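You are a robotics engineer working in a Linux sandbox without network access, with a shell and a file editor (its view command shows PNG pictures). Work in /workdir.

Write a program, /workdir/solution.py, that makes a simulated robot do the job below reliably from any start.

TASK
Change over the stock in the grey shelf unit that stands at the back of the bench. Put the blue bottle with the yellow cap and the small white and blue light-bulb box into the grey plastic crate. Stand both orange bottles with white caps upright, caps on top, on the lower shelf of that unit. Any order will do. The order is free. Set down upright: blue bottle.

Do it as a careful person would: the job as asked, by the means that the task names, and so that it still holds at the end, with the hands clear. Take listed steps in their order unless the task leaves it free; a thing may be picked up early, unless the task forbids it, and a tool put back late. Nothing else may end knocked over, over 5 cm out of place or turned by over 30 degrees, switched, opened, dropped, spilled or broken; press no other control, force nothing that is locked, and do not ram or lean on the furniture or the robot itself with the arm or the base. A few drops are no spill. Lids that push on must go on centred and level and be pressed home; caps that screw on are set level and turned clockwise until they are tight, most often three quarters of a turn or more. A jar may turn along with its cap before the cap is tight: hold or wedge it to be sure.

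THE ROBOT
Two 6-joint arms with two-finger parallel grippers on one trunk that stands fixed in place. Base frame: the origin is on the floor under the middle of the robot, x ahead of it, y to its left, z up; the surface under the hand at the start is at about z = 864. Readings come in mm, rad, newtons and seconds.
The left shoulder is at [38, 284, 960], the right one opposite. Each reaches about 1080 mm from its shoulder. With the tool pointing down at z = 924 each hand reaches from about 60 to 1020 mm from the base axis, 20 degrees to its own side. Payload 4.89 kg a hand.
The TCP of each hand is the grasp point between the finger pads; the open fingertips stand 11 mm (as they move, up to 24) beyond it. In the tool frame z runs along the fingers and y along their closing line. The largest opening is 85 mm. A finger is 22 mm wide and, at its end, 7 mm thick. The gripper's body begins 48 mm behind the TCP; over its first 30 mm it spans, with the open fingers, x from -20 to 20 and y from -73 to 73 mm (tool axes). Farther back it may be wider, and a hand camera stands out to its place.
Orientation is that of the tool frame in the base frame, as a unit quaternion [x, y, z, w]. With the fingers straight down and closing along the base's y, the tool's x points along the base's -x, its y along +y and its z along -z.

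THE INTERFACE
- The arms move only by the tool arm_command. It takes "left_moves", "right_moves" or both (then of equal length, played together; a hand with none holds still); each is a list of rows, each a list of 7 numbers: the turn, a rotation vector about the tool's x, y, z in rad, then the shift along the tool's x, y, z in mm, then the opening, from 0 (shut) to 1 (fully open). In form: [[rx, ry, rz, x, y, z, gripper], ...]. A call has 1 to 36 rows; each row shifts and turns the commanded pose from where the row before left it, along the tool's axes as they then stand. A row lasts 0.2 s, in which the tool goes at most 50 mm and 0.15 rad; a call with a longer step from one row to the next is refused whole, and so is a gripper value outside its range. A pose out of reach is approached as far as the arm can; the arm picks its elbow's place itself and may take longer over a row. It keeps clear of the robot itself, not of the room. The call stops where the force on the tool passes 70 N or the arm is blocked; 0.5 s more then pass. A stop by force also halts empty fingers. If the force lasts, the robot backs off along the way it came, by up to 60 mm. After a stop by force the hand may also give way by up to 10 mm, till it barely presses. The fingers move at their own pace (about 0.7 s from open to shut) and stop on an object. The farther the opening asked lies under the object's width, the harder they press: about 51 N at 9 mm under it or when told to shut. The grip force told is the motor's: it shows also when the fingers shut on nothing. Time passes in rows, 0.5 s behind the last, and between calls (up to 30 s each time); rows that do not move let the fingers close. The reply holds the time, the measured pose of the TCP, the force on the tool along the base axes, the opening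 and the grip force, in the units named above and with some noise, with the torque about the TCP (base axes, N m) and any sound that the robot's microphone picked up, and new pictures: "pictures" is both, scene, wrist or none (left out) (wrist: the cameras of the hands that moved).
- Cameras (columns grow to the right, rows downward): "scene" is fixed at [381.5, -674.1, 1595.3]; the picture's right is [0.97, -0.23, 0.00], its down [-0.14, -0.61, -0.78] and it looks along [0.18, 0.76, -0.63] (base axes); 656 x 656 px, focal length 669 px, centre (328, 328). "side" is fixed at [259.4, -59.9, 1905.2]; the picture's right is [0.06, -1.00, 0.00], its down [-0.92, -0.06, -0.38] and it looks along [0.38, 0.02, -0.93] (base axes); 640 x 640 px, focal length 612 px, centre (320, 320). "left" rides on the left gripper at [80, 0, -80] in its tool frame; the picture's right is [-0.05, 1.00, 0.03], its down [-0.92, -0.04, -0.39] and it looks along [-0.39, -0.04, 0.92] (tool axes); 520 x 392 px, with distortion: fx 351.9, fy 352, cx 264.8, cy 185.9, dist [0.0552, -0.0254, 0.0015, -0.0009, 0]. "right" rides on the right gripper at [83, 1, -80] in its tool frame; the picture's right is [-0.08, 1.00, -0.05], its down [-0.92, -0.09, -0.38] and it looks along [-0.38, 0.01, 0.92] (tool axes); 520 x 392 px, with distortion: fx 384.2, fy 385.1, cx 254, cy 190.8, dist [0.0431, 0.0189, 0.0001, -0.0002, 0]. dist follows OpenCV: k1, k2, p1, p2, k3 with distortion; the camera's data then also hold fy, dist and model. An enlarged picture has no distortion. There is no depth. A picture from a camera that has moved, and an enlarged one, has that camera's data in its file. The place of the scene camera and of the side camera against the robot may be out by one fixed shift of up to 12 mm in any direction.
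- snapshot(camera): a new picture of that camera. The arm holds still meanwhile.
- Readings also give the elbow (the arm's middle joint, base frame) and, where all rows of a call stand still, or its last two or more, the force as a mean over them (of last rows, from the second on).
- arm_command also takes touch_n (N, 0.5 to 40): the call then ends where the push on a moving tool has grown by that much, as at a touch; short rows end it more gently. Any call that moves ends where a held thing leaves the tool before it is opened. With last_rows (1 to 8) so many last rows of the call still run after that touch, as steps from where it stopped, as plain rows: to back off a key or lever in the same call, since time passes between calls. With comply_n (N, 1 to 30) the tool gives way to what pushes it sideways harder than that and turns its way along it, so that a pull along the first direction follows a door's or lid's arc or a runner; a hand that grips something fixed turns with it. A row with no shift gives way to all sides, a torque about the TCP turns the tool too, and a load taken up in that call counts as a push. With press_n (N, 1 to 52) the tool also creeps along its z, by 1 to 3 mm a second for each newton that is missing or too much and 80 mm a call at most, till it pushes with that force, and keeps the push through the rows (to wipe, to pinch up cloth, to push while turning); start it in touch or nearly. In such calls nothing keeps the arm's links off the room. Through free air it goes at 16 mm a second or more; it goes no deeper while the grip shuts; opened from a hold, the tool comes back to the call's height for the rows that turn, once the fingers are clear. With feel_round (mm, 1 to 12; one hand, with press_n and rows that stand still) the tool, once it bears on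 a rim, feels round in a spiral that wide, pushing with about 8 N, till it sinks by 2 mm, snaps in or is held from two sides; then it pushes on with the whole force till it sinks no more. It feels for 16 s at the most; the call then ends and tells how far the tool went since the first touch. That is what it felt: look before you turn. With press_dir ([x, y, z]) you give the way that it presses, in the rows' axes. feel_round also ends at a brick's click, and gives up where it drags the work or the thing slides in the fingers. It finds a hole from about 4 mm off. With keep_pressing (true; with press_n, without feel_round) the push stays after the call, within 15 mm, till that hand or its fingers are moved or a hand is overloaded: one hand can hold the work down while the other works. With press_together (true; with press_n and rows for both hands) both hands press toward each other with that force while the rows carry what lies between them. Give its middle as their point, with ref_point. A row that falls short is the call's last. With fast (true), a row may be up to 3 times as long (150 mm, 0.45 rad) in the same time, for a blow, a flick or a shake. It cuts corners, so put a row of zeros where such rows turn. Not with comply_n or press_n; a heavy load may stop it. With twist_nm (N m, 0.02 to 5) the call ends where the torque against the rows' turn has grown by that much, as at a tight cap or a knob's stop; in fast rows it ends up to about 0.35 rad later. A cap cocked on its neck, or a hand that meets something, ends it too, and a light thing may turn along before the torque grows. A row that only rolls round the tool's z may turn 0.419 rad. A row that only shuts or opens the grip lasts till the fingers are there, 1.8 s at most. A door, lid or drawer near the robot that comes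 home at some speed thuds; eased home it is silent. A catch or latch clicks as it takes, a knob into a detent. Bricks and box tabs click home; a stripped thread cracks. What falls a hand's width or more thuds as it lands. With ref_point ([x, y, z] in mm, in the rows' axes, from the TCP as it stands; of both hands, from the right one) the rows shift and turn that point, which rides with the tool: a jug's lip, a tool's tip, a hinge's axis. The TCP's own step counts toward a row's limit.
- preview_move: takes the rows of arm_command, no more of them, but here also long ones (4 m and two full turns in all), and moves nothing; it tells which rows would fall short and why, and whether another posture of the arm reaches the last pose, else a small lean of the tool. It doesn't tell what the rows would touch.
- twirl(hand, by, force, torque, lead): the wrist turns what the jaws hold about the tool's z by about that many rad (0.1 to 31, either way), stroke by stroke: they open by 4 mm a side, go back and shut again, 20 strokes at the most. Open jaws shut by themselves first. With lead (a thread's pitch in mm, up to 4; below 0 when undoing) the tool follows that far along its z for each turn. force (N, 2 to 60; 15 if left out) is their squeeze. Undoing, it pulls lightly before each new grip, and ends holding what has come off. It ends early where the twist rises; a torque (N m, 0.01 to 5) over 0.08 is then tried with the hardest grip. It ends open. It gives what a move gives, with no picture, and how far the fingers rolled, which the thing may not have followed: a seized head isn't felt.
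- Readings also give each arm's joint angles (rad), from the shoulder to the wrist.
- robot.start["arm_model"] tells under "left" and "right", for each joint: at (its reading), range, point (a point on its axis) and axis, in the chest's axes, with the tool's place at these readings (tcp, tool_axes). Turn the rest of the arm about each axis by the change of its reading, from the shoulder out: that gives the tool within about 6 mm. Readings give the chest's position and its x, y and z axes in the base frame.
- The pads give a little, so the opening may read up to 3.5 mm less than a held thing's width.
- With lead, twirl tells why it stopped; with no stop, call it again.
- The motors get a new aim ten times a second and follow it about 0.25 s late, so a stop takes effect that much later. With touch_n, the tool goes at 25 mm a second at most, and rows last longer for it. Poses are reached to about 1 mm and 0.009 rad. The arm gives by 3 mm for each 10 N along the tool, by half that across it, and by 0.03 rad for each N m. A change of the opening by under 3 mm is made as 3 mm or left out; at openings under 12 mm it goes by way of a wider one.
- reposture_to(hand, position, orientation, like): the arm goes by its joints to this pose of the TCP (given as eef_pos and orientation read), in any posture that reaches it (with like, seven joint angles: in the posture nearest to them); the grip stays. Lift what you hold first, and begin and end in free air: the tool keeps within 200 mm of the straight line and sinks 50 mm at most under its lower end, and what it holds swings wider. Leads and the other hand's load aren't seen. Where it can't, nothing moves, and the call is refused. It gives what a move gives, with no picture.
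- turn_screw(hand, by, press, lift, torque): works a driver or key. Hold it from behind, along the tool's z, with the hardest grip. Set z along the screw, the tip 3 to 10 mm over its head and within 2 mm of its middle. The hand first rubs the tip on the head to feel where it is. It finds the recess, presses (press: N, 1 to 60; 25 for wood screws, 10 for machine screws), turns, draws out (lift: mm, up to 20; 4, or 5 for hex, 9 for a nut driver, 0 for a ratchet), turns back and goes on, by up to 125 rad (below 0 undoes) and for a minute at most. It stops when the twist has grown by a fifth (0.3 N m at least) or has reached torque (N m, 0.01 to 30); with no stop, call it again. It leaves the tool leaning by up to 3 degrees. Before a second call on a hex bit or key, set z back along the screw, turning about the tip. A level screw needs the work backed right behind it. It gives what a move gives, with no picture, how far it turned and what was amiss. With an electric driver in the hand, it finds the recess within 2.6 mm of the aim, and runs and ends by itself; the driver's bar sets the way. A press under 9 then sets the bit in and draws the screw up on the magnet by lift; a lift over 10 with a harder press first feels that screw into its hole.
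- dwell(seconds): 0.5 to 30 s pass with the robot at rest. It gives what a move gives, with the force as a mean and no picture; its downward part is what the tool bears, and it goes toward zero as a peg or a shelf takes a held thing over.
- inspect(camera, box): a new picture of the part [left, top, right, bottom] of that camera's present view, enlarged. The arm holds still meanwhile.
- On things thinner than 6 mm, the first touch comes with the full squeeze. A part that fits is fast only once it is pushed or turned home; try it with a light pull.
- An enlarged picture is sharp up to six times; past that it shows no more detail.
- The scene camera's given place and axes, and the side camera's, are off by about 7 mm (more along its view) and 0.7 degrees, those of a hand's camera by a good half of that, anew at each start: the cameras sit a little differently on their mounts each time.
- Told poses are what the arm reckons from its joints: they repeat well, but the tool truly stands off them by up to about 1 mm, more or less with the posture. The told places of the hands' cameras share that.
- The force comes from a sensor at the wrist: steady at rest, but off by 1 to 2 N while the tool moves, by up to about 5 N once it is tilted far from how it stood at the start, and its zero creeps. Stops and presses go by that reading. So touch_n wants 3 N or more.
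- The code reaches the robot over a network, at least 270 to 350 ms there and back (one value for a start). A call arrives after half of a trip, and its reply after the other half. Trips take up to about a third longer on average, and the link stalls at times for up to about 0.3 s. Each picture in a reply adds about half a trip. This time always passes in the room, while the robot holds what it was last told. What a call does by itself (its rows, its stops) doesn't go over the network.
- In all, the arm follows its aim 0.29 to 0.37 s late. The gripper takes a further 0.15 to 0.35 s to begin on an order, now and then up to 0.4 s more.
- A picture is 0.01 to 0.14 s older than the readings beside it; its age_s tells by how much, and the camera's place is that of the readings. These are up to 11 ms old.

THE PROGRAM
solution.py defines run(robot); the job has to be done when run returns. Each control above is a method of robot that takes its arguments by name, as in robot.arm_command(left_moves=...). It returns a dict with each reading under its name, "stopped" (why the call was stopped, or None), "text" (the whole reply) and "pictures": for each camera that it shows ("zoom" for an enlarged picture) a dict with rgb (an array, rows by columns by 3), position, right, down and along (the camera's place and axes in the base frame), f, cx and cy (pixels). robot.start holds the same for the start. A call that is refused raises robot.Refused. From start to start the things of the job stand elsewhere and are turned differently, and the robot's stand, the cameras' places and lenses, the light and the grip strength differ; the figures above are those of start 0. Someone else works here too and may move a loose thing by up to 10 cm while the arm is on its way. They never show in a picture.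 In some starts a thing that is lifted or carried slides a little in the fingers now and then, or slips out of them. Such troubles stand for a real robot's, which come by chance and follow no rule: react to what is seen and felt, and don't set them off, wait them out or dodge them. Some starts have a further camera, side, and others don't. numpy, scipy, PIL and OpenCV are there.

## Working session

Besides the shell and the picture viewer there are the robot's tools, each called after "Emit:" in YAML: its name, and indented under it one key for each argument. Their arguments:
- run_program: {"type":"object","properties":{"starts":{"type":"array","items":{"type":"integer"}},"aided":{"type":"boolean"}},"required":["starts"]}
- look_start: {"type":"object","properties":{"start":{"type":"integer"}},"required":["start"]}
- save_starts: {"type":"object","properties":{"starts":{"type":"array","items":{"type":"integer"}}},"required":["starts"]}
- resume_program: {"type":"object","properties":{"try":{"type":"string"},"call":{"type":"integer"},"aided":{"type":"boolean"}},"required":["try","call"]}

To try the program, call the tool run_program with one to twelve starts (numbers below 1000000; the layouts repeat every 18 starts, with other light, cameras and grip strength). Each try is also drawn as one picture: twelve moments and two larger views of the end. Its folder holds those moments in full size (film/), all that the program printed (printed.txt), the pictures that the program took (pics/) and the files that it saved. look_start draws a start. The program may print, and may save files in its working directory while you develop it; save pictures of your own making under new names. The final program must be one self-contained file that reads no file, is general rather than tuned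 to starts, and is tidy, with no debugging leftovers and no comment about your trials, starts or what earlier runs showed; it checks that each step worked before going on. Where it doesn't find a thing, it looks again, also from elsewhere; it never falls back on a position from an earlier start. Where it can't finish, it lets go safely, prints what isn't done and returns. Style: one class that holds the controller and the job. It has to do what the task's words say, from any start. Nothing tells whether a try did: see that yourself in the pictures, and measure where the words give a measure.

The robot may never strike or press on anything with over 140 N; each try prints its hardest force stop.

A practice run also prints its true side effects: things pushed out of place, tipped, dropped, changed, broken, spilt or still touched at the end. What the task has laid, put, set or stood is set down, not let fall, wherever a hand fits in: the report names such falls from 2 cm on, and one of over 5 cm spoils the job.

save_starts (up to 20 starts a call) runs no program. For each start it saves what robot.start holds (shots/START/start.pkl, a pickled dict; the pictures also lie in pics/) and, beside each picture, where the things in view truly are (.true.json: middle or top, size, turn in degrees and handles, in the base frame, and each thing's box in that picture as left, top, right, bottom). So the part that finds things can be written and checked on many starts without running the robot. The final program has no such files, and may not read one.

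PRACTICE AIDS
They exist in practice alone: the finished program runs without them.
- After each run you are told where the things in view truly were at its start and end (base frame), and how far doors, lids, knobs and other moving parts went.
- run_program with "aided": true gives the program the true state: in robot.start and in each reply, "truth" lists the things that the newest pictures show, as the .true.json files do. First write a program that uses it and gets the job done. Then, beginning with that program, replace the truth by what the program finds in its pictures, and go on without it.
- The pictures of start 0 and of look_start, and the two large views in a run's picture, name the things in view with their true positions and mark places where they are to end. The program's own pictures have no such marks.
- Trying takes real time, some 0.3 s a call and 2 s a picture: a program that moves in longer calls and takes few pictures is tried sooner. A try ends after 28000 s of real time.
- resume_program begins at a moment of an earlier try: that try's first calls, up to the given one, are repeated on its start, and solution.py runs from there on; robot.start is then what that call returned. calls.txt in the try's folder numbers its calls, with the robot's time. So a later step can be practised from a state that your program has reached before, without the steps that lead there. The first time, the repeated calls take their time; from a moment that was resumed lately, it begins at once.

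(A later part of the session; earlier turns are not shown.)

```bash
cd /workdir && ls . src dev runs && wc -l src/* && cat src/a_head.py
```

```text
.:
dev
old
pics
runs
shots
solution.py
src
start0

dev:
all.sh
base.py
build.sh
cal0.py
cal1.py
fake.py
grasps.py
ik0.py
logs.py
mont.py
prev.py
rect.py
tr.py
tri.py
v0.py
wrap.py

runs:
003_start12
004_start0
005_start0
006_start0
006_start8
007_start8
008_start3
008_start8
009_start100
009_start101
009_start102
009_start103
009_start104
009_start106
009_start109
009_start110
009_start111
009_start113
009_start114
009_start116

src:
a_head.py
b_shapes.py
c_robot.py
d_class.py
e_vision.py
f_job.py
g_tail.py
  135 src/a_head.py
  151 src/b_shapes.py
  106 src/c_robot.py
  242 src/d_class.py
   19 src/e_vision.py
  310 src/f_job.py
    2 src/g_tail.py
  965 total
"""Change over the stock of a shelf unit with a two-armed robot.

Things are found by fitting their shapes to the pictures, arm moves are planned round
them, and every pick and set-down is checked by sight and by feel.

Lengths are in mm, angles in rad, forces in N. A pose is a 4 x 4 matrix; a thing's own
origin is the middle of its foot. The jaws always close along a level line, so the state
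of a hand is (x, y, z, heading, pitch), with the pitch measured down from level.
"""
from itertools import islice, product
from types import SimpleNamespace

import cv2
import numpy as np
from scipy.ndimage import maximum_filter1d
from scipy.spatial.transform import Rotation

DEG = np.pi / 180
UP = np.array([0.0, 0.0, 1.0])
HANDS = ("left", "right")
FULL_OPENING = 85
PAD_MIDDLE = 5  # how far the middle of the pads lies beyond the TCP
HOVER = 12  # height of a load over its support just after a lift and before a set-down
RISE = np.array([0, 0, 1, 0, 0])
STATE_MM = np.array([1, 1, 1, 250, 250])  # what each part of a state counts as a length
SHELF_TOP = 70
CRATE_FLOOR = 12

# Colours of surfaces, and for each the mix of red, green and blue that falls at its outline.
ORANGE, BLUE, YELLOW, WHITE, GREY, LABEL = range(6)
CONTRAST = np.array([[1, -.5, -.5], [-1, 0, 1], [1, 0, -1], [.2, .4, .4], [.2, .4, .4], [0, 0, 0]],
                    np.float32)


# ---- Geometry ----

inverse = np.linalg.inv


def norm(vectors):
    return np.linalg.norm(vectors, axis=-1)


def dot(first, second):
    return np.einsum("...i,...i->...", first, second)


def unit(vectors):
    return vectors / (norm(vectors)[..., None] + 1e-9)


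def level(heading):
    return np.stack([np.cos(heading), np.sin(heading), np.zeros_like(heading)], -1)


def heading_of(vectors):
    return np.arctan2(vectors[..., 1], vectors[..., 0])


def grid(*axes):
    """Every combination of the given values, one to a row."""
    return np.stack(np.meshgrid(*axes, indexing="ij"), -1).reshape(-1, len(axes)).astype(float)


def pose_from_axes(x, y, z, place):
    pose = np.zeros(np.shape(place)[:-1] + (4, 4))
    pose[..., :3, :] = np.stack([x, y, z, place], -1)
    pose[..., 3, 3] = 1
    return pose


def make_pose(place=(0, 0, 0), turn=(0, 0, 0)):
    """Poses from places and rotation vectors."""
    place, turn = np.broadcast_arrays(np.asarray(place, float), np.asarray(turn, float))
    return pose_from_axes(*np.moveaxis(Rotation.from_rotvec(turn.copy()).as_matrix(), -1, 0), place)


def level_pose(rows):
    """Poses from rows of (x, y, z, yaw)."""
    return make_pose(rows[..., :3], rows[..., 3:] * UP)


def turned(pose, vectors):
    return vectors @ np.swapaxes(pose[..., :3, :3], -1, -2)


def placed(pose, points):
    return turned(pose, points) + (pose[..., None, :3, 3] if np.ndim(points) > 1 else pose[..., :3, 3])


def turn_of(pose):
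    return Rotation.from_matrix(pose[..., :3, :3]).as_rotvec()


def along_line(start, end, step):
    """Points from start to end, both included, at most a step apart."""
    return np.linspace(start, end, int(np.ceil(norm(np.subtract(end, start)) / step)) + 1)


def solids_of(pose, blocks):
    """Blocks (lowest corner, highest corner) as solids: (way into its frame, half size, padding)."""
    return [(make_pose(-(low + high) / 2) @ inverse(pose), (high - low) / 2, 0)
            for low, high in np.array(blocks, float)]


def rod_solid(start, end, radius):
    way = unit(end - start)
    across = unit(np.cross(way, [1, 2, 3]))
    pose = pose_from_axes(way, across, np.cross(way, across), (start + end) / 2)
    return inverse(pose), np.array([norm(end - start) / 2, 0, 0]), radius


def distance_to(solids, points):
    """How far each point is from the nearest solid."""
    columns = np.ones((4, points.size // 3), np.float32)
    columns[:3] = points.reshape(-1, 3).T
    nearest = np.full(columns.shape[1], 1e3, np.float32)
    for into, half, padding in solids:
        outside = np.maximum(abs(np.float32(into[:3]) @ columns) - np.float32(half[:, None]), 0)
        nearest = np.minimum(nearest, np.sqrt(np.einsum("ij,ij->j", outside, outside)) - padding)
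    return nearest.reshape(points.shape[:-1])


def first_hit(solids, origins, rays):
    """After how many of its own lengths each ray meets a solid."""
    nearest = np.full(len(rays), np.inf)
    for into, half, padding in solids:
        slope = 1 / (into[:3, :3] @ rays.T + 1e-9)
        middle = -placed(into, np.atleast_2d(origins)).T * slope
        spread = (half[:, None] + padding) * abs(slope)
        enter, leave = (middle - spread).max(0), (middle + spread).min(0)
        nearest = np.where((enter < leave) & (enter > 0), np.minimum(nearest, enter), nearest)
    return nearest
```

```bash
cd /workdir && cat src/b_shapes.py src/c_robot.py
```

```text
# ---- Shapes of the things ----

def outline_rows(first, second, first_normal, second_normal, colour):
    """Rows of two neighbouring surface points with their normals and a colour.

    An outline runs between the two wherever only one of them faces the camera."""
    parts = np.broadcast_arrays(first, second, first_normal, second_normal)
    colour = np.broadcast_to(colour, parts[0].shape[:-1])[..., None]
    return np.concatenate([*parts, colour], -1).reshape(-1, 13).astype(np.float32)


def creases(lines, step):
    """Outline rows for straight edges that show from every side."""
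    rows = []
    for start, end in lines:
        points = along_line(start, end, step)[1:-1]
        way = unit(np.subtract(end, start))
        one = unit(np.cross(way, [1, 2, 3]))
        other = np.cross(way, one)
        rows += [outline_rows(points, points, one, other, GREY),
                 outline_rows(points, points, other, -one, GREY)]
    return np.vstack(rows)


def cuboid(low, high, colour, step):
    """Outline rows and surface rows (point, normal times area, colour) of a block."""
    middle, half = np.add(low, high) / 2, np.diag(np.subtract(high, low) / 2)
    outline, surface = [], []
    for axis, sign in product(range(3), (1, -1)):
        out, across, way = sign * half[axis], half[axis - 1], half[axis - 2]
        for side in (across, -across):
            points = middle + out + side + along_line(-way, way, step)[1:-1]
            outline.append(outline_rows(points, points, unit(out), unit(side), colour))
        area = norm(across) * norm(way) / 4
        surface += [[*middle + out + a * across + b * way, *unit(out) * area, colour]
                    for a, b in product((-.8, -.27, .27, .8), repeat=2)]
    return np.vstack(outline), np.array(surface, np.float32)


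def bottle(sections, label):
    """Outline and surface rows of a bottle.

    Sections are (z, half width, half thickness, squareness, colour); the label on both
    flat faces is (half width, lowest z, highest z)."""
    sections = np.array(sections, float)
    rings = [np.linspace(a, b, int(norm(b[:2] - a[:2]) // 8) + 1, endpoint=False)
             for a, b in zip(sections, sections[1:])]
    colour = np.concatenate([[ring[0, 4]] * len(ring) for ring in rings])
    z, wide, thick, power = np.vstack(rings).T[:4, :, None]
    angle = np.arange(40) * np.pi / 20
    cos, sin = np.cos(angle), np.sin(angle)
    radius = (abs(cos) ** power + abs(sin) ** power) ** (-1 / power)
    points = np.stack([wide * radius * cos, thick * radius * sin, z + 0 * cos], -1)
    around = (np.roll(points, -1, 1) - np.roll(points, 1, 1)) / 2
    rises = unit(np.diff(points, axis=0))
    normals = unit(np.cross(around, np.vstack([rises[:1], rises]) + np.vstack([rises, rises[-1:]])))
    areas = norm(np.cross(around, np.gradient(points, axis=0)))[..., None]
    colour = np.where((abs(points[..., 0]) < label[0]) & (z > label[1]) & (z < label[2]),
                      LABEL, colour[:, None])
    outline = np.vstack([
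        outline_rows(points, np.roll(points, 1, 1), normals, np.roll(normals, 1, 1), colour),
        outline_rows(points[:-1], points[1:], normals[:-1], normals[1:], colour[:-1])[::2]])
    surface = np.dstack([points, 3 * normals * areas, colour]).reshape(-1, 7)[::3]
    return outline[outline[:, 12] != LABEL], surface.astype(np.float32)


def shelf_outline():
    lines = [((-80, -307, z), (-80, 307, z)) for z in (52, SHELF_TOP, 382, 400)]
    lines += [((88, -307, z), (88, 307, z)) for z in (SHELF_TOP, 400, 500)]
    for y in (-308.5, 308.5):
        lines += [((-80, y, 0), (-80, y, 500)), ((-80, y, 500), (89, y, 500)),
                  ((89, y, SHELF_TOP), (89, y, 500))]
    return creases(lines, 25)


def crate_outline():
    lines = [((x, -125, 110), (x, 125, 110)) for x in (-155, 155)]
    lines += [((-155, y, 110), (155, y, 110)) for y in (-125, 125)]
    return np.vstack([creases(lines, 16), cuboid((-164, -134, 96), (164, 134, 109), GREY, 16)[0]])


def balls_in(low, high, rounding):
    """Balls (x, y, z, radius) that fill a block: large ones inside, small ones along its edges."""
    balls = []
    for radius, faces in (((high - low).min() / 2, 0), (rounding, 2)):
        first, last = low + radius, high - radius
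        centres = grid(*[along_line([a], [b], 28)[:, 0] for a, b in zip(first, last)])
        centres = centres[(np.isclose(centres, first) | np.isclose(centres, last)).sum(1) >= faces]
        balls += [[*centre, radius + 1] for centre in centres]
    return balls


def shape(looks, blocks, holds=(), rounding=15):
    """All that is known of a kind of thing, in its own frame.

    A hold is (point, axis that the jaws close along or None if it is round, width, openings
    to ask for in turn until the grip bites, merit)."""
    blocks = np.array(blocks, float)
    return SimpleNamespace(
        outline=looks[0], surface=looks[1], blocks=blocks, middle=UP * blocks[-1, 1] / 2,
        corners=np.vstack([grid(*block.T) for block in blocks]),
        balls=np.vstack([balls_in(*block, rounding) for block in blocks]) if holds else None,
        holds=[SimpleNamespace(point=np.array(point), axis=axis, width=width, squeezes=squeezes, merit=merit)
               for point, axis, width, squeezes, merit in holds])


# The unit's x points into it. Its frame also carries the bench and the room that the arms
# keep out of: the wall, the racks to the left and the equipment on the bench to the right.
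SHELF, CRATE = "shelf unit", "crate"
CLEANERS = ("first orange bottle", "second orange bottle")
GEL, BULB, BATTERIES = "blue bottle", "light-bulb box", "battery box"
STOCK = (*CLEANERS, GEL, BULB)
BENCH = [[(-680, -1300, -60), (200, 350, 0)]]
KEEP_OUT = [[(90, -2000, 0), (300, 2000, 1500)], [(-340, 500, -500), (90, 2000, 1500)],
            [(-240, -1300, 0), (90, -390, 130)], [(-200, -1300, 0), (90, -390, 300)],
            [(-680, -1300, 0), (90, -715, 70)]]
CLEANER_SHAPE = shape(
    bottle([(0, 30, 12, 2.8, ORANGE), (0, 39, 19, 2.8, ORANGE), (4, 43, 22.5, 2.8, ORANGE),
            (25, 42, 22, 2.8, ORANGE), (100, 37.5, 19.5, 2.8, ORANGE), (150, 40, 21, 2.8, ORANGE),
            (175, 38, 21, 2.8, ORANGE), (185, 32, 19, 2.5, ORANGE), (192, 20, 16, 2.2, LABEL),
            (200, 15, 15, 2, LABEL), (200, 18.5, 18.5, 2, GREY), (229, 18.3, 18.3, 2, GREY),
            (230, 17, 17, 2, GREY), (230, 0, 0, 2, GREY)], (36, 37, 163)),
    [[(-43, -22.5, 0), (43, 22.5, 55)], [(-40, -21, 55), (40, 21, 176)],
     [(-34, -19, 152), (34, 19, 189)], [(-18, -18, 189), (18, 18, 230)]],
    [((0, 0, 215), None, 37, [0], 0), ((0, 0, 150), 1, 42, [0], 0), ((0, 0, 110), 0, 76, [0], -8)])
SHAPES = {
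    SHELF: shape((shelf_outline(), None), [
        [(-80, -307, 52), (88, 307, SHELF_TOP)], [(-80, -307, 382), (88, 307, 400)],
        [(-80, -310, 0), (90, -307, 500)], [(-80, 307, 0), (90, 310, 500)],
        [(88, -310, 0), (90, 310, 500)]]),
    CRATE: shape((crate_outline(), None), [
        [(-160, -130, 0), (160, 130, CRATE_FLOOR)],
        [(-165, -135, 0), (-155, 135, 110)], [(155, -135, 0), (165, 135, 110)],
        [(-165, -135, 0), (165, -125, 110)], [(-165, 125, 0), (165, 135, 110)]]),
    CLEANERS[0]: CLEANER_SHAPE,
    CLEANERS[1]: CLEANER_SHAPE,
    GEL: shape(
        bottle([(0, 28, 12, 2.5, BLUE), (0, 37, 20, 2.5, BLUE), (3, 40, 22.5, 2.5, BLUE),
                (115, 40, 22.5, 2.5, BLUE), (170, 13, 13, 2, LABEL), (175, 12, 12, 2, LABEL),
                (175, 15, 15, 2, YELLOW), (192, 15, 15, 2, YELLOW), (193, 14, 14, 2, YELLOW),
                (193, 7, 7, 2, LABEL), (215, 3, 3, 2, LABEL)], (35, 12, 112)),
        [[(-40, -22.5, 0), (40, 22.5, 122)], [(-30, -19, 122), (30, 19, 148)],
         [(-15, -15, 148), (15, 15, 215)]],
        [((0, 0, 184), None, 30, [0], 0), ((0, 0, 102), 1, 45, [0], 0), ((0, 0, 95), 0, 79, [0], -8)]),
    BULB: shape(cuboid((-30, -30, 0), (30, 30, 115), WHITE, 10), [[(-30, -30, 0), (30, 30, 115)]],
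                [((off * axis, off * (1 - axis), z), axis, 60, [54.5, 51.3, 48], -abs(off) / 4)
                 for off, z, axis in product((0, -22, 22), (30, 58, 85), (0, 1))], rounding=6),
    BATTERIES: shape(cuboid((-47, -26, 0), (47, 26, 40), ORANGE, 10), [[(-48, -26, 0), (48, 26, 40)]]),
}


# ---- Shape of the robot ----

TRUNK = [[(-200, -560, 700), (190, 560, 800)], [(-120, -30, 800), (-60, 30, 1450)],
         [(-190, -110, 1420), (10, 110, 1700)],
         [(-15, 345, 800), (135, 495, 1030)], [(-15, -495, 800), (135, -345, 1030)]]
# The ranges of the six joints, less where the arm is stretched or the wrist is flat or folded back.
JOINT_RANGES = np.array([(-2.8, 2.8), (-1.0, 1.8), (.3, 2.7), (-1.0, 4.6), (.25, 2.52), (-3.0, 3.0)])
LINK_RADII = (65, 62, 65, 48, 50, 50)
# Balls along the arm: link, share of its length, radius.
ARM_BALLS = np.array([(link, share, LINK_RADII[link])
                      for link, *span in ((1, .5, 1, 4), (2, .5, .9, 2), (3, .1, .9, 9), (4, -.1, 1, 4),
                                          (5, -.2, .7, 3))
                      for share in np.linspace(*span)])


def tool_pose(states):
    heading, pitch = states[..., 3], states[..., 4:]
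    along = level(heading) * np.cos(pitch) - UP * np.sin(pitch)
    closing = level(heading + np.pi / 2)
    return pose_from_axes(np.cross(closing, along), closing, along, states[..., :3])


def arm_at(hand, states):
    """The arm's corners from shoulder to wrist, its joint angles, and their room to spare as a length."""
    side = 1 if hand == "right" else -1
    x, y, z, tcp = np.moveaxis(tool_pose(states)[..., :3, :], -1, 0)
    shoulder = np.array([60, -420 * side, 960])
    wrist = tcp - 242 * z - shoulder
    reach = np.maximum(norm(wrist[..., :2]), 135)
    swing = heading_of(wrist) - np.arcsin(side * 134 / reach)
    ahead, inward = level(swing), level(swing + side * np.pi / 2)
    lean = np.arctan2(-dot(z, ahead), -z[..., 2])
    last_link = ahead * np.cos(lean)[..., None] - UP * np.sin(lean)[..., None]
    knuckle = wrist - 100 * last_link
    out, high = dot(knuckle, ahead), knuckle[..., 2]
    upper, fore = 425, 392
    bend = np.arccos(np.clip((out ** 2 + high ** 2 - upper ** 2 - fore ** 2) / (2 * upper * fore), -1, 1))
    lift = np.arctan2(out, high) - np.arctan2(fore * np.sin(bend), upper + fore * np.cos(bend))
    elbow = upper * (ahead * np.sin(lift)[..., None] + UP * np.cos(lift)[..., None])
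    joints = np.stack([swing, lift, bend, lift + bend - lean, np.arccos(np.clip(dot(z, inward), -1, 1)),
                       np.arctan2(dot(last_link, y), -dot(last_link, x))], -1)
    spare = np.minimum(joints - JOINT_RANGES[:, 0], JOINT_RANGES[:, 1] - joints).min(-1)
    spare = np.min([spare, 3.0 - abs(states[..., 3] - swing), 1.5 - abs(states[..., 4] - 1.2)], 0)
    corners = np.stack([0 * wrist, 138 * inward, elbow + 138 * inward, elbow + 7 * inward,
                        knuckle - 127 * inward, knuckle, wrist], -2)
    return SimpleNamespace(corners=shoulder + corners, joints=joints,
                           spare=np.minimum(200 * spare, reach - 190))


def arm_balls(corners):
    link, share = ARM_BALLS[:, 0].astype(int), ARM_BALLS[:, 1:2]
    return corners[..., link, :] * (1 - share) + corners[..., link + 1, :] * share


def hand_balls(opening, camera):
    """Balls (x, y, z, radius) that cover a gripper and its camera, in the tool frame."""
    jaw = opening / 2
    tip = np.sqrt(57 ** 2 - (jaw - 4.5) ** 2) - 31.5
    quarter = [((7, jaw + 4, tip - 4), (7, jaw + 5, tip - 34), 4.5),
               ((11, jaw + 9, tip - 45), (9, jaw + 25, tip - 52), 9.5),
               ((8, .7 * jaw + 36, tip - 67), (8, 61, tip - 98), 10),
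               ((9, .4 * jaw + 8, -60), (9, .4 * jaw + 8, -60), 11),
               ((19, 19, -119), (19, 19, -119), 15)]
    rods = [(flip * start, flip * end, radius)
            for flip in grid((1, -1), (1, -1), [1]) for start, end, radius in quarter]
    case = placed(camera, -13 * UP)
    rods += [((0, 0, -68), (0, 0, -68), 20), ((0, -30, -88), (0, 30, -88), 21),
             ((0, 0, -140), (0, 0, -180), 43), ((0, 0, -220), (0, 0, -262), 48),
             ((-44, -10, -98), (-44, 10, -98), 15), ((-44, -10, -113), (-44, 10, -113), 15),
             ((-38, 0, -180), (-38, 0, -180), 14), ((42, 0, -122), case, 12), (case, case, 23)]
    return np.array([[*centre, radius] for start, end, radius in rods
                     for centre in along_line(start, end, 2 * radius)])


def unwound(hand, states):
    """The same states with their headings within half a turn of the arm's own."""
    states = np.array(states, float)
    swing = arm_at(hand, states).joints[..., 0]
    states[..., 3] = swing + (states[..., 3] - swing + np.pi) % (2 * np.pi) - np.pi
    return states


def backed(states, distance):
    """The states drawn back along the fingers."""
    states = np.array(states, float)
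    states[..., :3] -= distance * tool_pose(states)[..., :3, 2]
    return states


def apart(first, second):
    return norm((first - second) * STATE_MM)


def between(start, end, step):
    return along_line(start * STATE_MM, end * STATE_MM, step) / STATE_MM


def camera_pose(picture):
    return pose_from_axes(*(np.array(picture[key], float) for key in ("right", "down", "along", "position")))


def comfort(room):
    """The merit of having so much free room: it falls steeply as the room runs out."""
    return -100 / (np.clip(room, 0, 30) + 2)
```

```bash
cd /workdir && cat src/d_class.py src/e_vision.py
```

```text
class Changeover:
    """The controller of both arms and the job that they do."""

    def __init__(self, robot):
        self.robot = robot
        self.reading = robot.start
        self.random = np.random.default_rng(0)
        self.cameras = robot.start["pictures"]
        self.fixed_cameras = [camera for camera in self.cameras if camera not in HANDS]
        self.lenses = {hand: inverse(self.tool(hand)) @ camera_pose(self.cameras[hand]) for hand in HANDS}
        self.mounts = {camera: np.eye(4) for camera in self.cameras}  # corrections to their told poses
        self.openings = dict.fromkeys(HANDS, FULL_OPENING)
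        self.poses = {}  # where each thing was last seen
        self.missing = set(SHAPES)
        self.surveyed = False
        self.load = None  # the grasp on the thing that is being held

    # ---- Readings and commands ----

    def tool(self, hand):
        return make_pose(self.reading[hand + "_eef_pos"],
                         Rotation.from_quat(self.reading[hand + "_orientation"]).as_rotvec())

    def state(self, hand):
        _, closing, along, place = self.tool(hand)[:3].T
        heading = heading_of(closing) - np.pi / 2
        return unwound(hand, [*place, heading, np.arctan2(-along[2], along @ level(heading))])

    def command(self, hand, steps, **options):
        """Sends rows of turns and shifts, and tells why they were stopped, if they were."""
        rows = [[*map(float, step), float(self.openings[hand] / FULL_OPENING)] for step in steps]
        self.reading = self.robot.arm_command(**{hand + "_moves": rows}, **options)
        if self.load:
            self.poses[self.load.name] = self.tool(self.load.hand) @ self.load.grip
        return self.reading["stopped"]

    def set_jaws(self, hand, opening):
        self.openings[hand] = min(opening, FULL_OPENING)
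        self.command(hand, np.zeros((3, 6)))

    def weigh(self, hand, sink=0):
        """The downward force on the tool at rest, after it has sunk by so much."""
        self.command(hand, [[0, 0, 0, *-sink * self.tool(hand)[2, :3]], *np.zeros((4, 6))])
        return -self.reading.get(hand + "_mean force", self.reading[hand + "_ft_force"])[2]

    def follow(self, hand, path, pace=33, **options):
        """Runs along a path, slowly where there is little room, and tells why it stopped, if it did."""
        pace = np.minimum(np.maximum(self.present_room(hand)(path[1:]).min(1), 5), pace)
        joint_steps = abs(np.diff(arm_at(hand, path).joints, axis=0)).max(1)
        times = np.r_[0, np.cumsum(np.maximum(apart(path[1:], path[:-1]) / pace, joint_steps / .14))]
        ticks = np.linspace(0, times[-1], int(times[-1]) + 2)[1:]
        states = np.column_stack([np.interp(ticks, times, part) for part in path.T])
        for leg in np.array_split(states, len(states) // 30 + 1):
            poses = np.vstack([[self.tool(hand)], tool_pose(leg)])
            moves = inverse(poses[:-1]) @ poses[1:]
            steps = np.c_[turn_of(moves), moves[:, :3, 3]]
            shares = int(norm(steps[0, :3]) / .145) + 1
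            steps = np.vstack([steps[0] / shares] * shares + [steps[1:]])
            stopped = self.command(hand, steps, **options)
            if stopped or apart(self.state(hand), leg[-1]) > 12:
                return stopped or "the arm fell short"
        return None

    def move(self, hand, goal, stop_short=0, **options):
        """Goes to a state by a free way, or to within so much of it along that way."""
        path = self.route(self.present_room(hand), self.state(hand), goal)
        if path is None:
            raise RuntimeError(f"the {hand} hand found no free way")
        to_go = np.cumsum(apart(path[1:], path[:-1])[::-1])
        path = path[:max(2, 1 + np.count_nonzero(to_go >= stop_short))]
        stopped = self.follow(hand, path, 22 if self.load else 33, **options)
        if stopped:
            raise RuntimeError(stopped)

    # ---- Free ways ----

    def solids(self, without=()):
        return [solid for name, pose in self.poses.items() if name not in without
                for solid in solids_of(pose, SHAPES[name].blocks)]

    @staticmethod
    def arm_solids(hand, state, margin=0):
        corners = [*arm_at(hand, state).corners, backed(state, 70)[:3]]
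        return [rod_solid(*rod) for rod in zip(corners, corners[1:], np.r_[LINK_RADII, 95] + margin)]

    def obstacles(self, hand, without=()):
        """All that a hand has to keep clear of; a bottle not yet seen may stand anywhere on the bench."""
        other = HANDS[hand == "left"]
        solids = self.solids(without) + solids_of(np.eye(4), TRUNK)
        solids += self.arm_solids(other, self.state(other), margin=40)
        if SHELF not in self.poses:
            return solids + solids_of(np.eye(4), [[(320, -2000, 0), (2000, 2000, 1110)]])
        unseen = [] if self.surveyed else [[(-540, -1300, 0), (0, 330, 240)]]
        return solids + solids_of(self.poses[SHELF], BENCH + KEEP_OUT + unseen)

    def room(self, hand, opening, solids, load=None):
        """A function that tells, for states of a hand, the room left round each part of arm and load."""
        balls = hand_balls(opening, self.lenses[hand])
        outermost = balls[balls[:, 3] > 10]
        if load:
            carried = SHAPES[load.name].balls.copy()
            carried[:, :3] = placed(load.grip, carried[:, :3])
            balls, outermost = np.vstack([balls, carried]), np.vstack([outermost, carried[::4]])
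        radii = np.r_[balls[:, 3], ARM_BALLS[:, 2]]

        def room_at(states):
            arm, tool = arm_at(hand, states), tool_pose(states)
            centres = np.concatenate([placed(tool, balls[:, :3]), arm_balls(arm.corners)], 1)
            parts = [distance_to(solids, centres) - radii, arm.spare]
            for link in (1, 3):
                rod = (arm.corners[:, link + 1] - arm.corners[:, link])[:, None]
                offsets = placed(tool, outermost[:, :3]) - arm.corners[:, link, None]
                offsets -= np.clip(dot(offsets, rod) / dot(rod, rod), 0, 1)[..., None] * rod
                parts.append((norm(offsets) - outermost[:, 3]).min(1) - LINK_RADII[link] + 8)
            return np.column_stack(parts)
        return room_at

    def present_room(self, hand):
        load = self.load if self.load and self.load.hand == hand else None
        opening = min(self.reading[hand + "_grip_width"], FULL_OPENING)
        return self.room(hand, opening, self.obstacles(hand, [load.name] if load else []), load)

    def route(self, room, start, goal):
        """A path of closely spaced states that keeps the widest margin that can be had, or None."""
        ends = np.array([start, goal])
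        at_ends = room(ends).min(1) - 1.5
        straight = np.vstack([between(start, goal, 5), goal])
        if apart(start, goal) < 100 and room(straight).min() > min(*at_ends, 20):
            return straight
        for margin, widening in ((30, .2), (20, .08), (13, .04), (7, .01)):
            def clear(states):
                needed = (at_ends + widening * apart(states[:, None], ends)).min(1)
                return room(states).min(1) > np.minimum(needed, margin)

            if clear(straight).all():
                return straight
            path = self.connect(clear, [self.way_out(room, end, margin + 5) for end in ends])
            if path is not None:
                return self.shortened(clear, path)
        return None

    @staticmethod
    def way_out(room, state, wanted):
        """Small steps from a tight place toward more room."""
        nudges = grid(*[(0, 1, -1)] * 5)
        nudges = 5 * unit(nudges[abs(nudges).sum(1) <= 2]) / STATE_MM
        path = [state]
        for _ in range(50):
            gaps = room(path[-1] + nudges)
            best = np.exp(-gaps / 2.5).sum(1).argmin()
            if best == 0 or gaps[0].min() > wanted:
                break
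            path.append(path[-1] + nudges[best])
        return path

    def connect(self, clear, seeds):
        """Grows a random tree from each of two paths until they meet; the path from root to root."""
        trees = [SimpleNamespace(states=seed, parents=list(range(-1, len(seed) - 1))) for seed in seeds]

        def grow(tree, target):
            nearest = int(apart(np.array(tree.states), target).argmin())
            line = between(tree.states[nearest], target, 8)[:60]
            free = np.argmin(np.r_[clear(line), False])
            for state in line[:free][:0:-5][::-1]:
                tree.states.append(state)
                tree.parents.append(nearest)
                nearest = len(tree.states) - 1
            return nearest

        def to_root(tree, node):
            return [] if node < 0 else [tree.states[node]] + to_root(tree, tree.parents[node])

        for attempt in range(300):
            one, other = trees[attempt % 2], trees[1 - attempt % 2]
            around = one.states[self.random.integers(len(one.states))]
            scatter = self.random.choice([40, 100, 200]) * (self.random.normal(size=5) + RISE / 2)
            tips = [grow(one, around + scatter / STATE_MM)]
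            tips.append(grow(other, one.states[tips[0]]))
            if apart(one.states[tips[0]], other.states[tips[1]]) < 1e-3:
                corners = to_root(one, tips[0])[::-1] + to_root(other, tips[1])
                corners = corners[::-1] if attempt % 2 else corners
                return np.vstack([between(a, b, 8) for a, b in zip(corners, corners[1:])])
        return None

    def shortened(self, clear, path):
        """Straightens stretches of a path, in all of its parts or in some."""
        for attempt in range(120):
            first, last = np.sort(self.random.choice(len(path), 2, replace=False))
            straight = np.linspace(path[first], path[last], last - first + 1)
            stretch = (np.where(self.random.random(5) < .4, straight, path[first:last + 1]) if attempt % 2
                       else np.vstack([between(path[first], path[last], 8), path[last]]))
            if clear(stretch).all():
                path = np.vstack([path[:first], stretch, path[last + 1:]])
        return path

    # ---- Where to look from ----

    def middle(self, name):
        return placed(self.poses[name], SHAPES[name].middle)

    def work_area(self):
        """Points that should stay in sight: the things, or at first what the fixed cameras point at."""
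        if SHELF in self.poses:
            return np.vstack([placed(self.poses[SHELF], grid((-450, -50), (-250, 0, 250), [120])),
                              *map(self.middle, self.poses)])
        poses = np.array([camera_pose(self.cameras[camera]) for camera in self.fixed_cameras])
        aims = poses[:, :3, 3] + poses[:, :3, 2] * (1000 - poses[:, 2:3, 3]) / poses[:, 2:3, 2]
        return np.clip(aims.mean(0), (500, -900, 0), (900, 900, 1000)) + grid((-200, 200), (-250, 0, 250), (-100, 200))

    def stand_aside(self, hand):
        """Parks a hand facing the work, where it hides least of it from the fixed cameras."""
        side = 1 if hand == "left" else -1
        bearing, distance, height = grid(np.array([20, 50, 80]) * DEG * side, (400, 500), (1230, 1400)).T
        places = (60, 420 * side, 0) + level(bearing) * distance[:, None] + UP * height[:, None]
        work = self.work_area()
        states = unwound(hand, np.c_[places, heading_of(work.mean(0) - places), 0 * height + 55 * DEG])
        eyes = np.repeat([self.cameras[camera]["position"] for camera in self.fixed_cameras], len(work), 0)
        rays = np.tile(work, (len(self.fixed_cameras), 1)) - eyes
        merits = comfort(self.present_room(hand)(states).min(1))
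        for number, state in enumerate(states):
            arm = self.arm_solids(hand, state)
            merits[number] += min(distance_to(arm, work).min(), 600) / 150
            merits[number] -= 10 * np.mean(first_hit(arm, eyes, rays) < 1)
        ways = apart(states, self.state(hand))
        for best in np.argsort(ways / 600 - merits)[:3]:
            if ways[best] < 80 or self.attempt(self.move, hand, states[best]):
                return

    def viewpoint(self, hand, target, heading, pitch, distance):
        """A free state from which the hand's camera sees a point, as near as may be to the view asked for."""
        views = grid(heading + np.arange(-90, 91, 15) * DEG, np.arange(30, 106, 15) * DEG,
                     distance + np.arange(-50, 451, 100))
        states = np.c_[np.zeros((len(views), 3)), views[:, :2]]
        eyes = tool_pose(states) @ self.lenses[hand]
        rays = views[:, 2:] * turned(eyes, np.array([0, -.1, 1]))
        states[:, :3] = target - rays - eyes[:, :3, 3]
        states = unwound(hand, states)
        cost = norm((views - (heading, pitch, distance)) * (1, 2, .004))
        cost += 3 * (first_hit(solids_of(self.poses[SHELF], SHAPES[SHELF].blocks), target - rays, rays) < 1)
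        cost[self.present_room(hand)(states).min(1) < 33] = np.inf
        return states[cost.argmin()] if np.isfinite(cost.min()) else None

    # ---- Pictures ----

    def look(self, cameras):
        """New views; a fixed camera is zoomed to the work area once that is known."""
        views = []
        for camera in cameras:
            whole = self.cameras[camera]
            size = np.array(whole["rgb"].shape[1::-1])
            corner, share = np.zeros(2), 1
            if camera in self.fixed_cameras and self.surveyed:
                points = (self.work_area()[:, None] + grid((-150, 150), (-150, 150), (-120, 120))).reshape(-1, 3)
                points = placed(inverse(camera_pose(whole)), points)
                spots = np.clip(size / 2 + whole["f"] * points[:, :2] / np.maximum(points[:, 2:], 1), 0, size)
                share = max(*np.ptp(spots, axis=0) / size, .2)
                corner = np.minimum(spots.min(0), size * (1 - share))
            box = [int(edge) for edge in (*corner, *corner + size * share)]
            views.append(self.make_view(camera, self.robot.inspect(camera=camera, box=box)["pictures"]["zoom"]))
        return views
```

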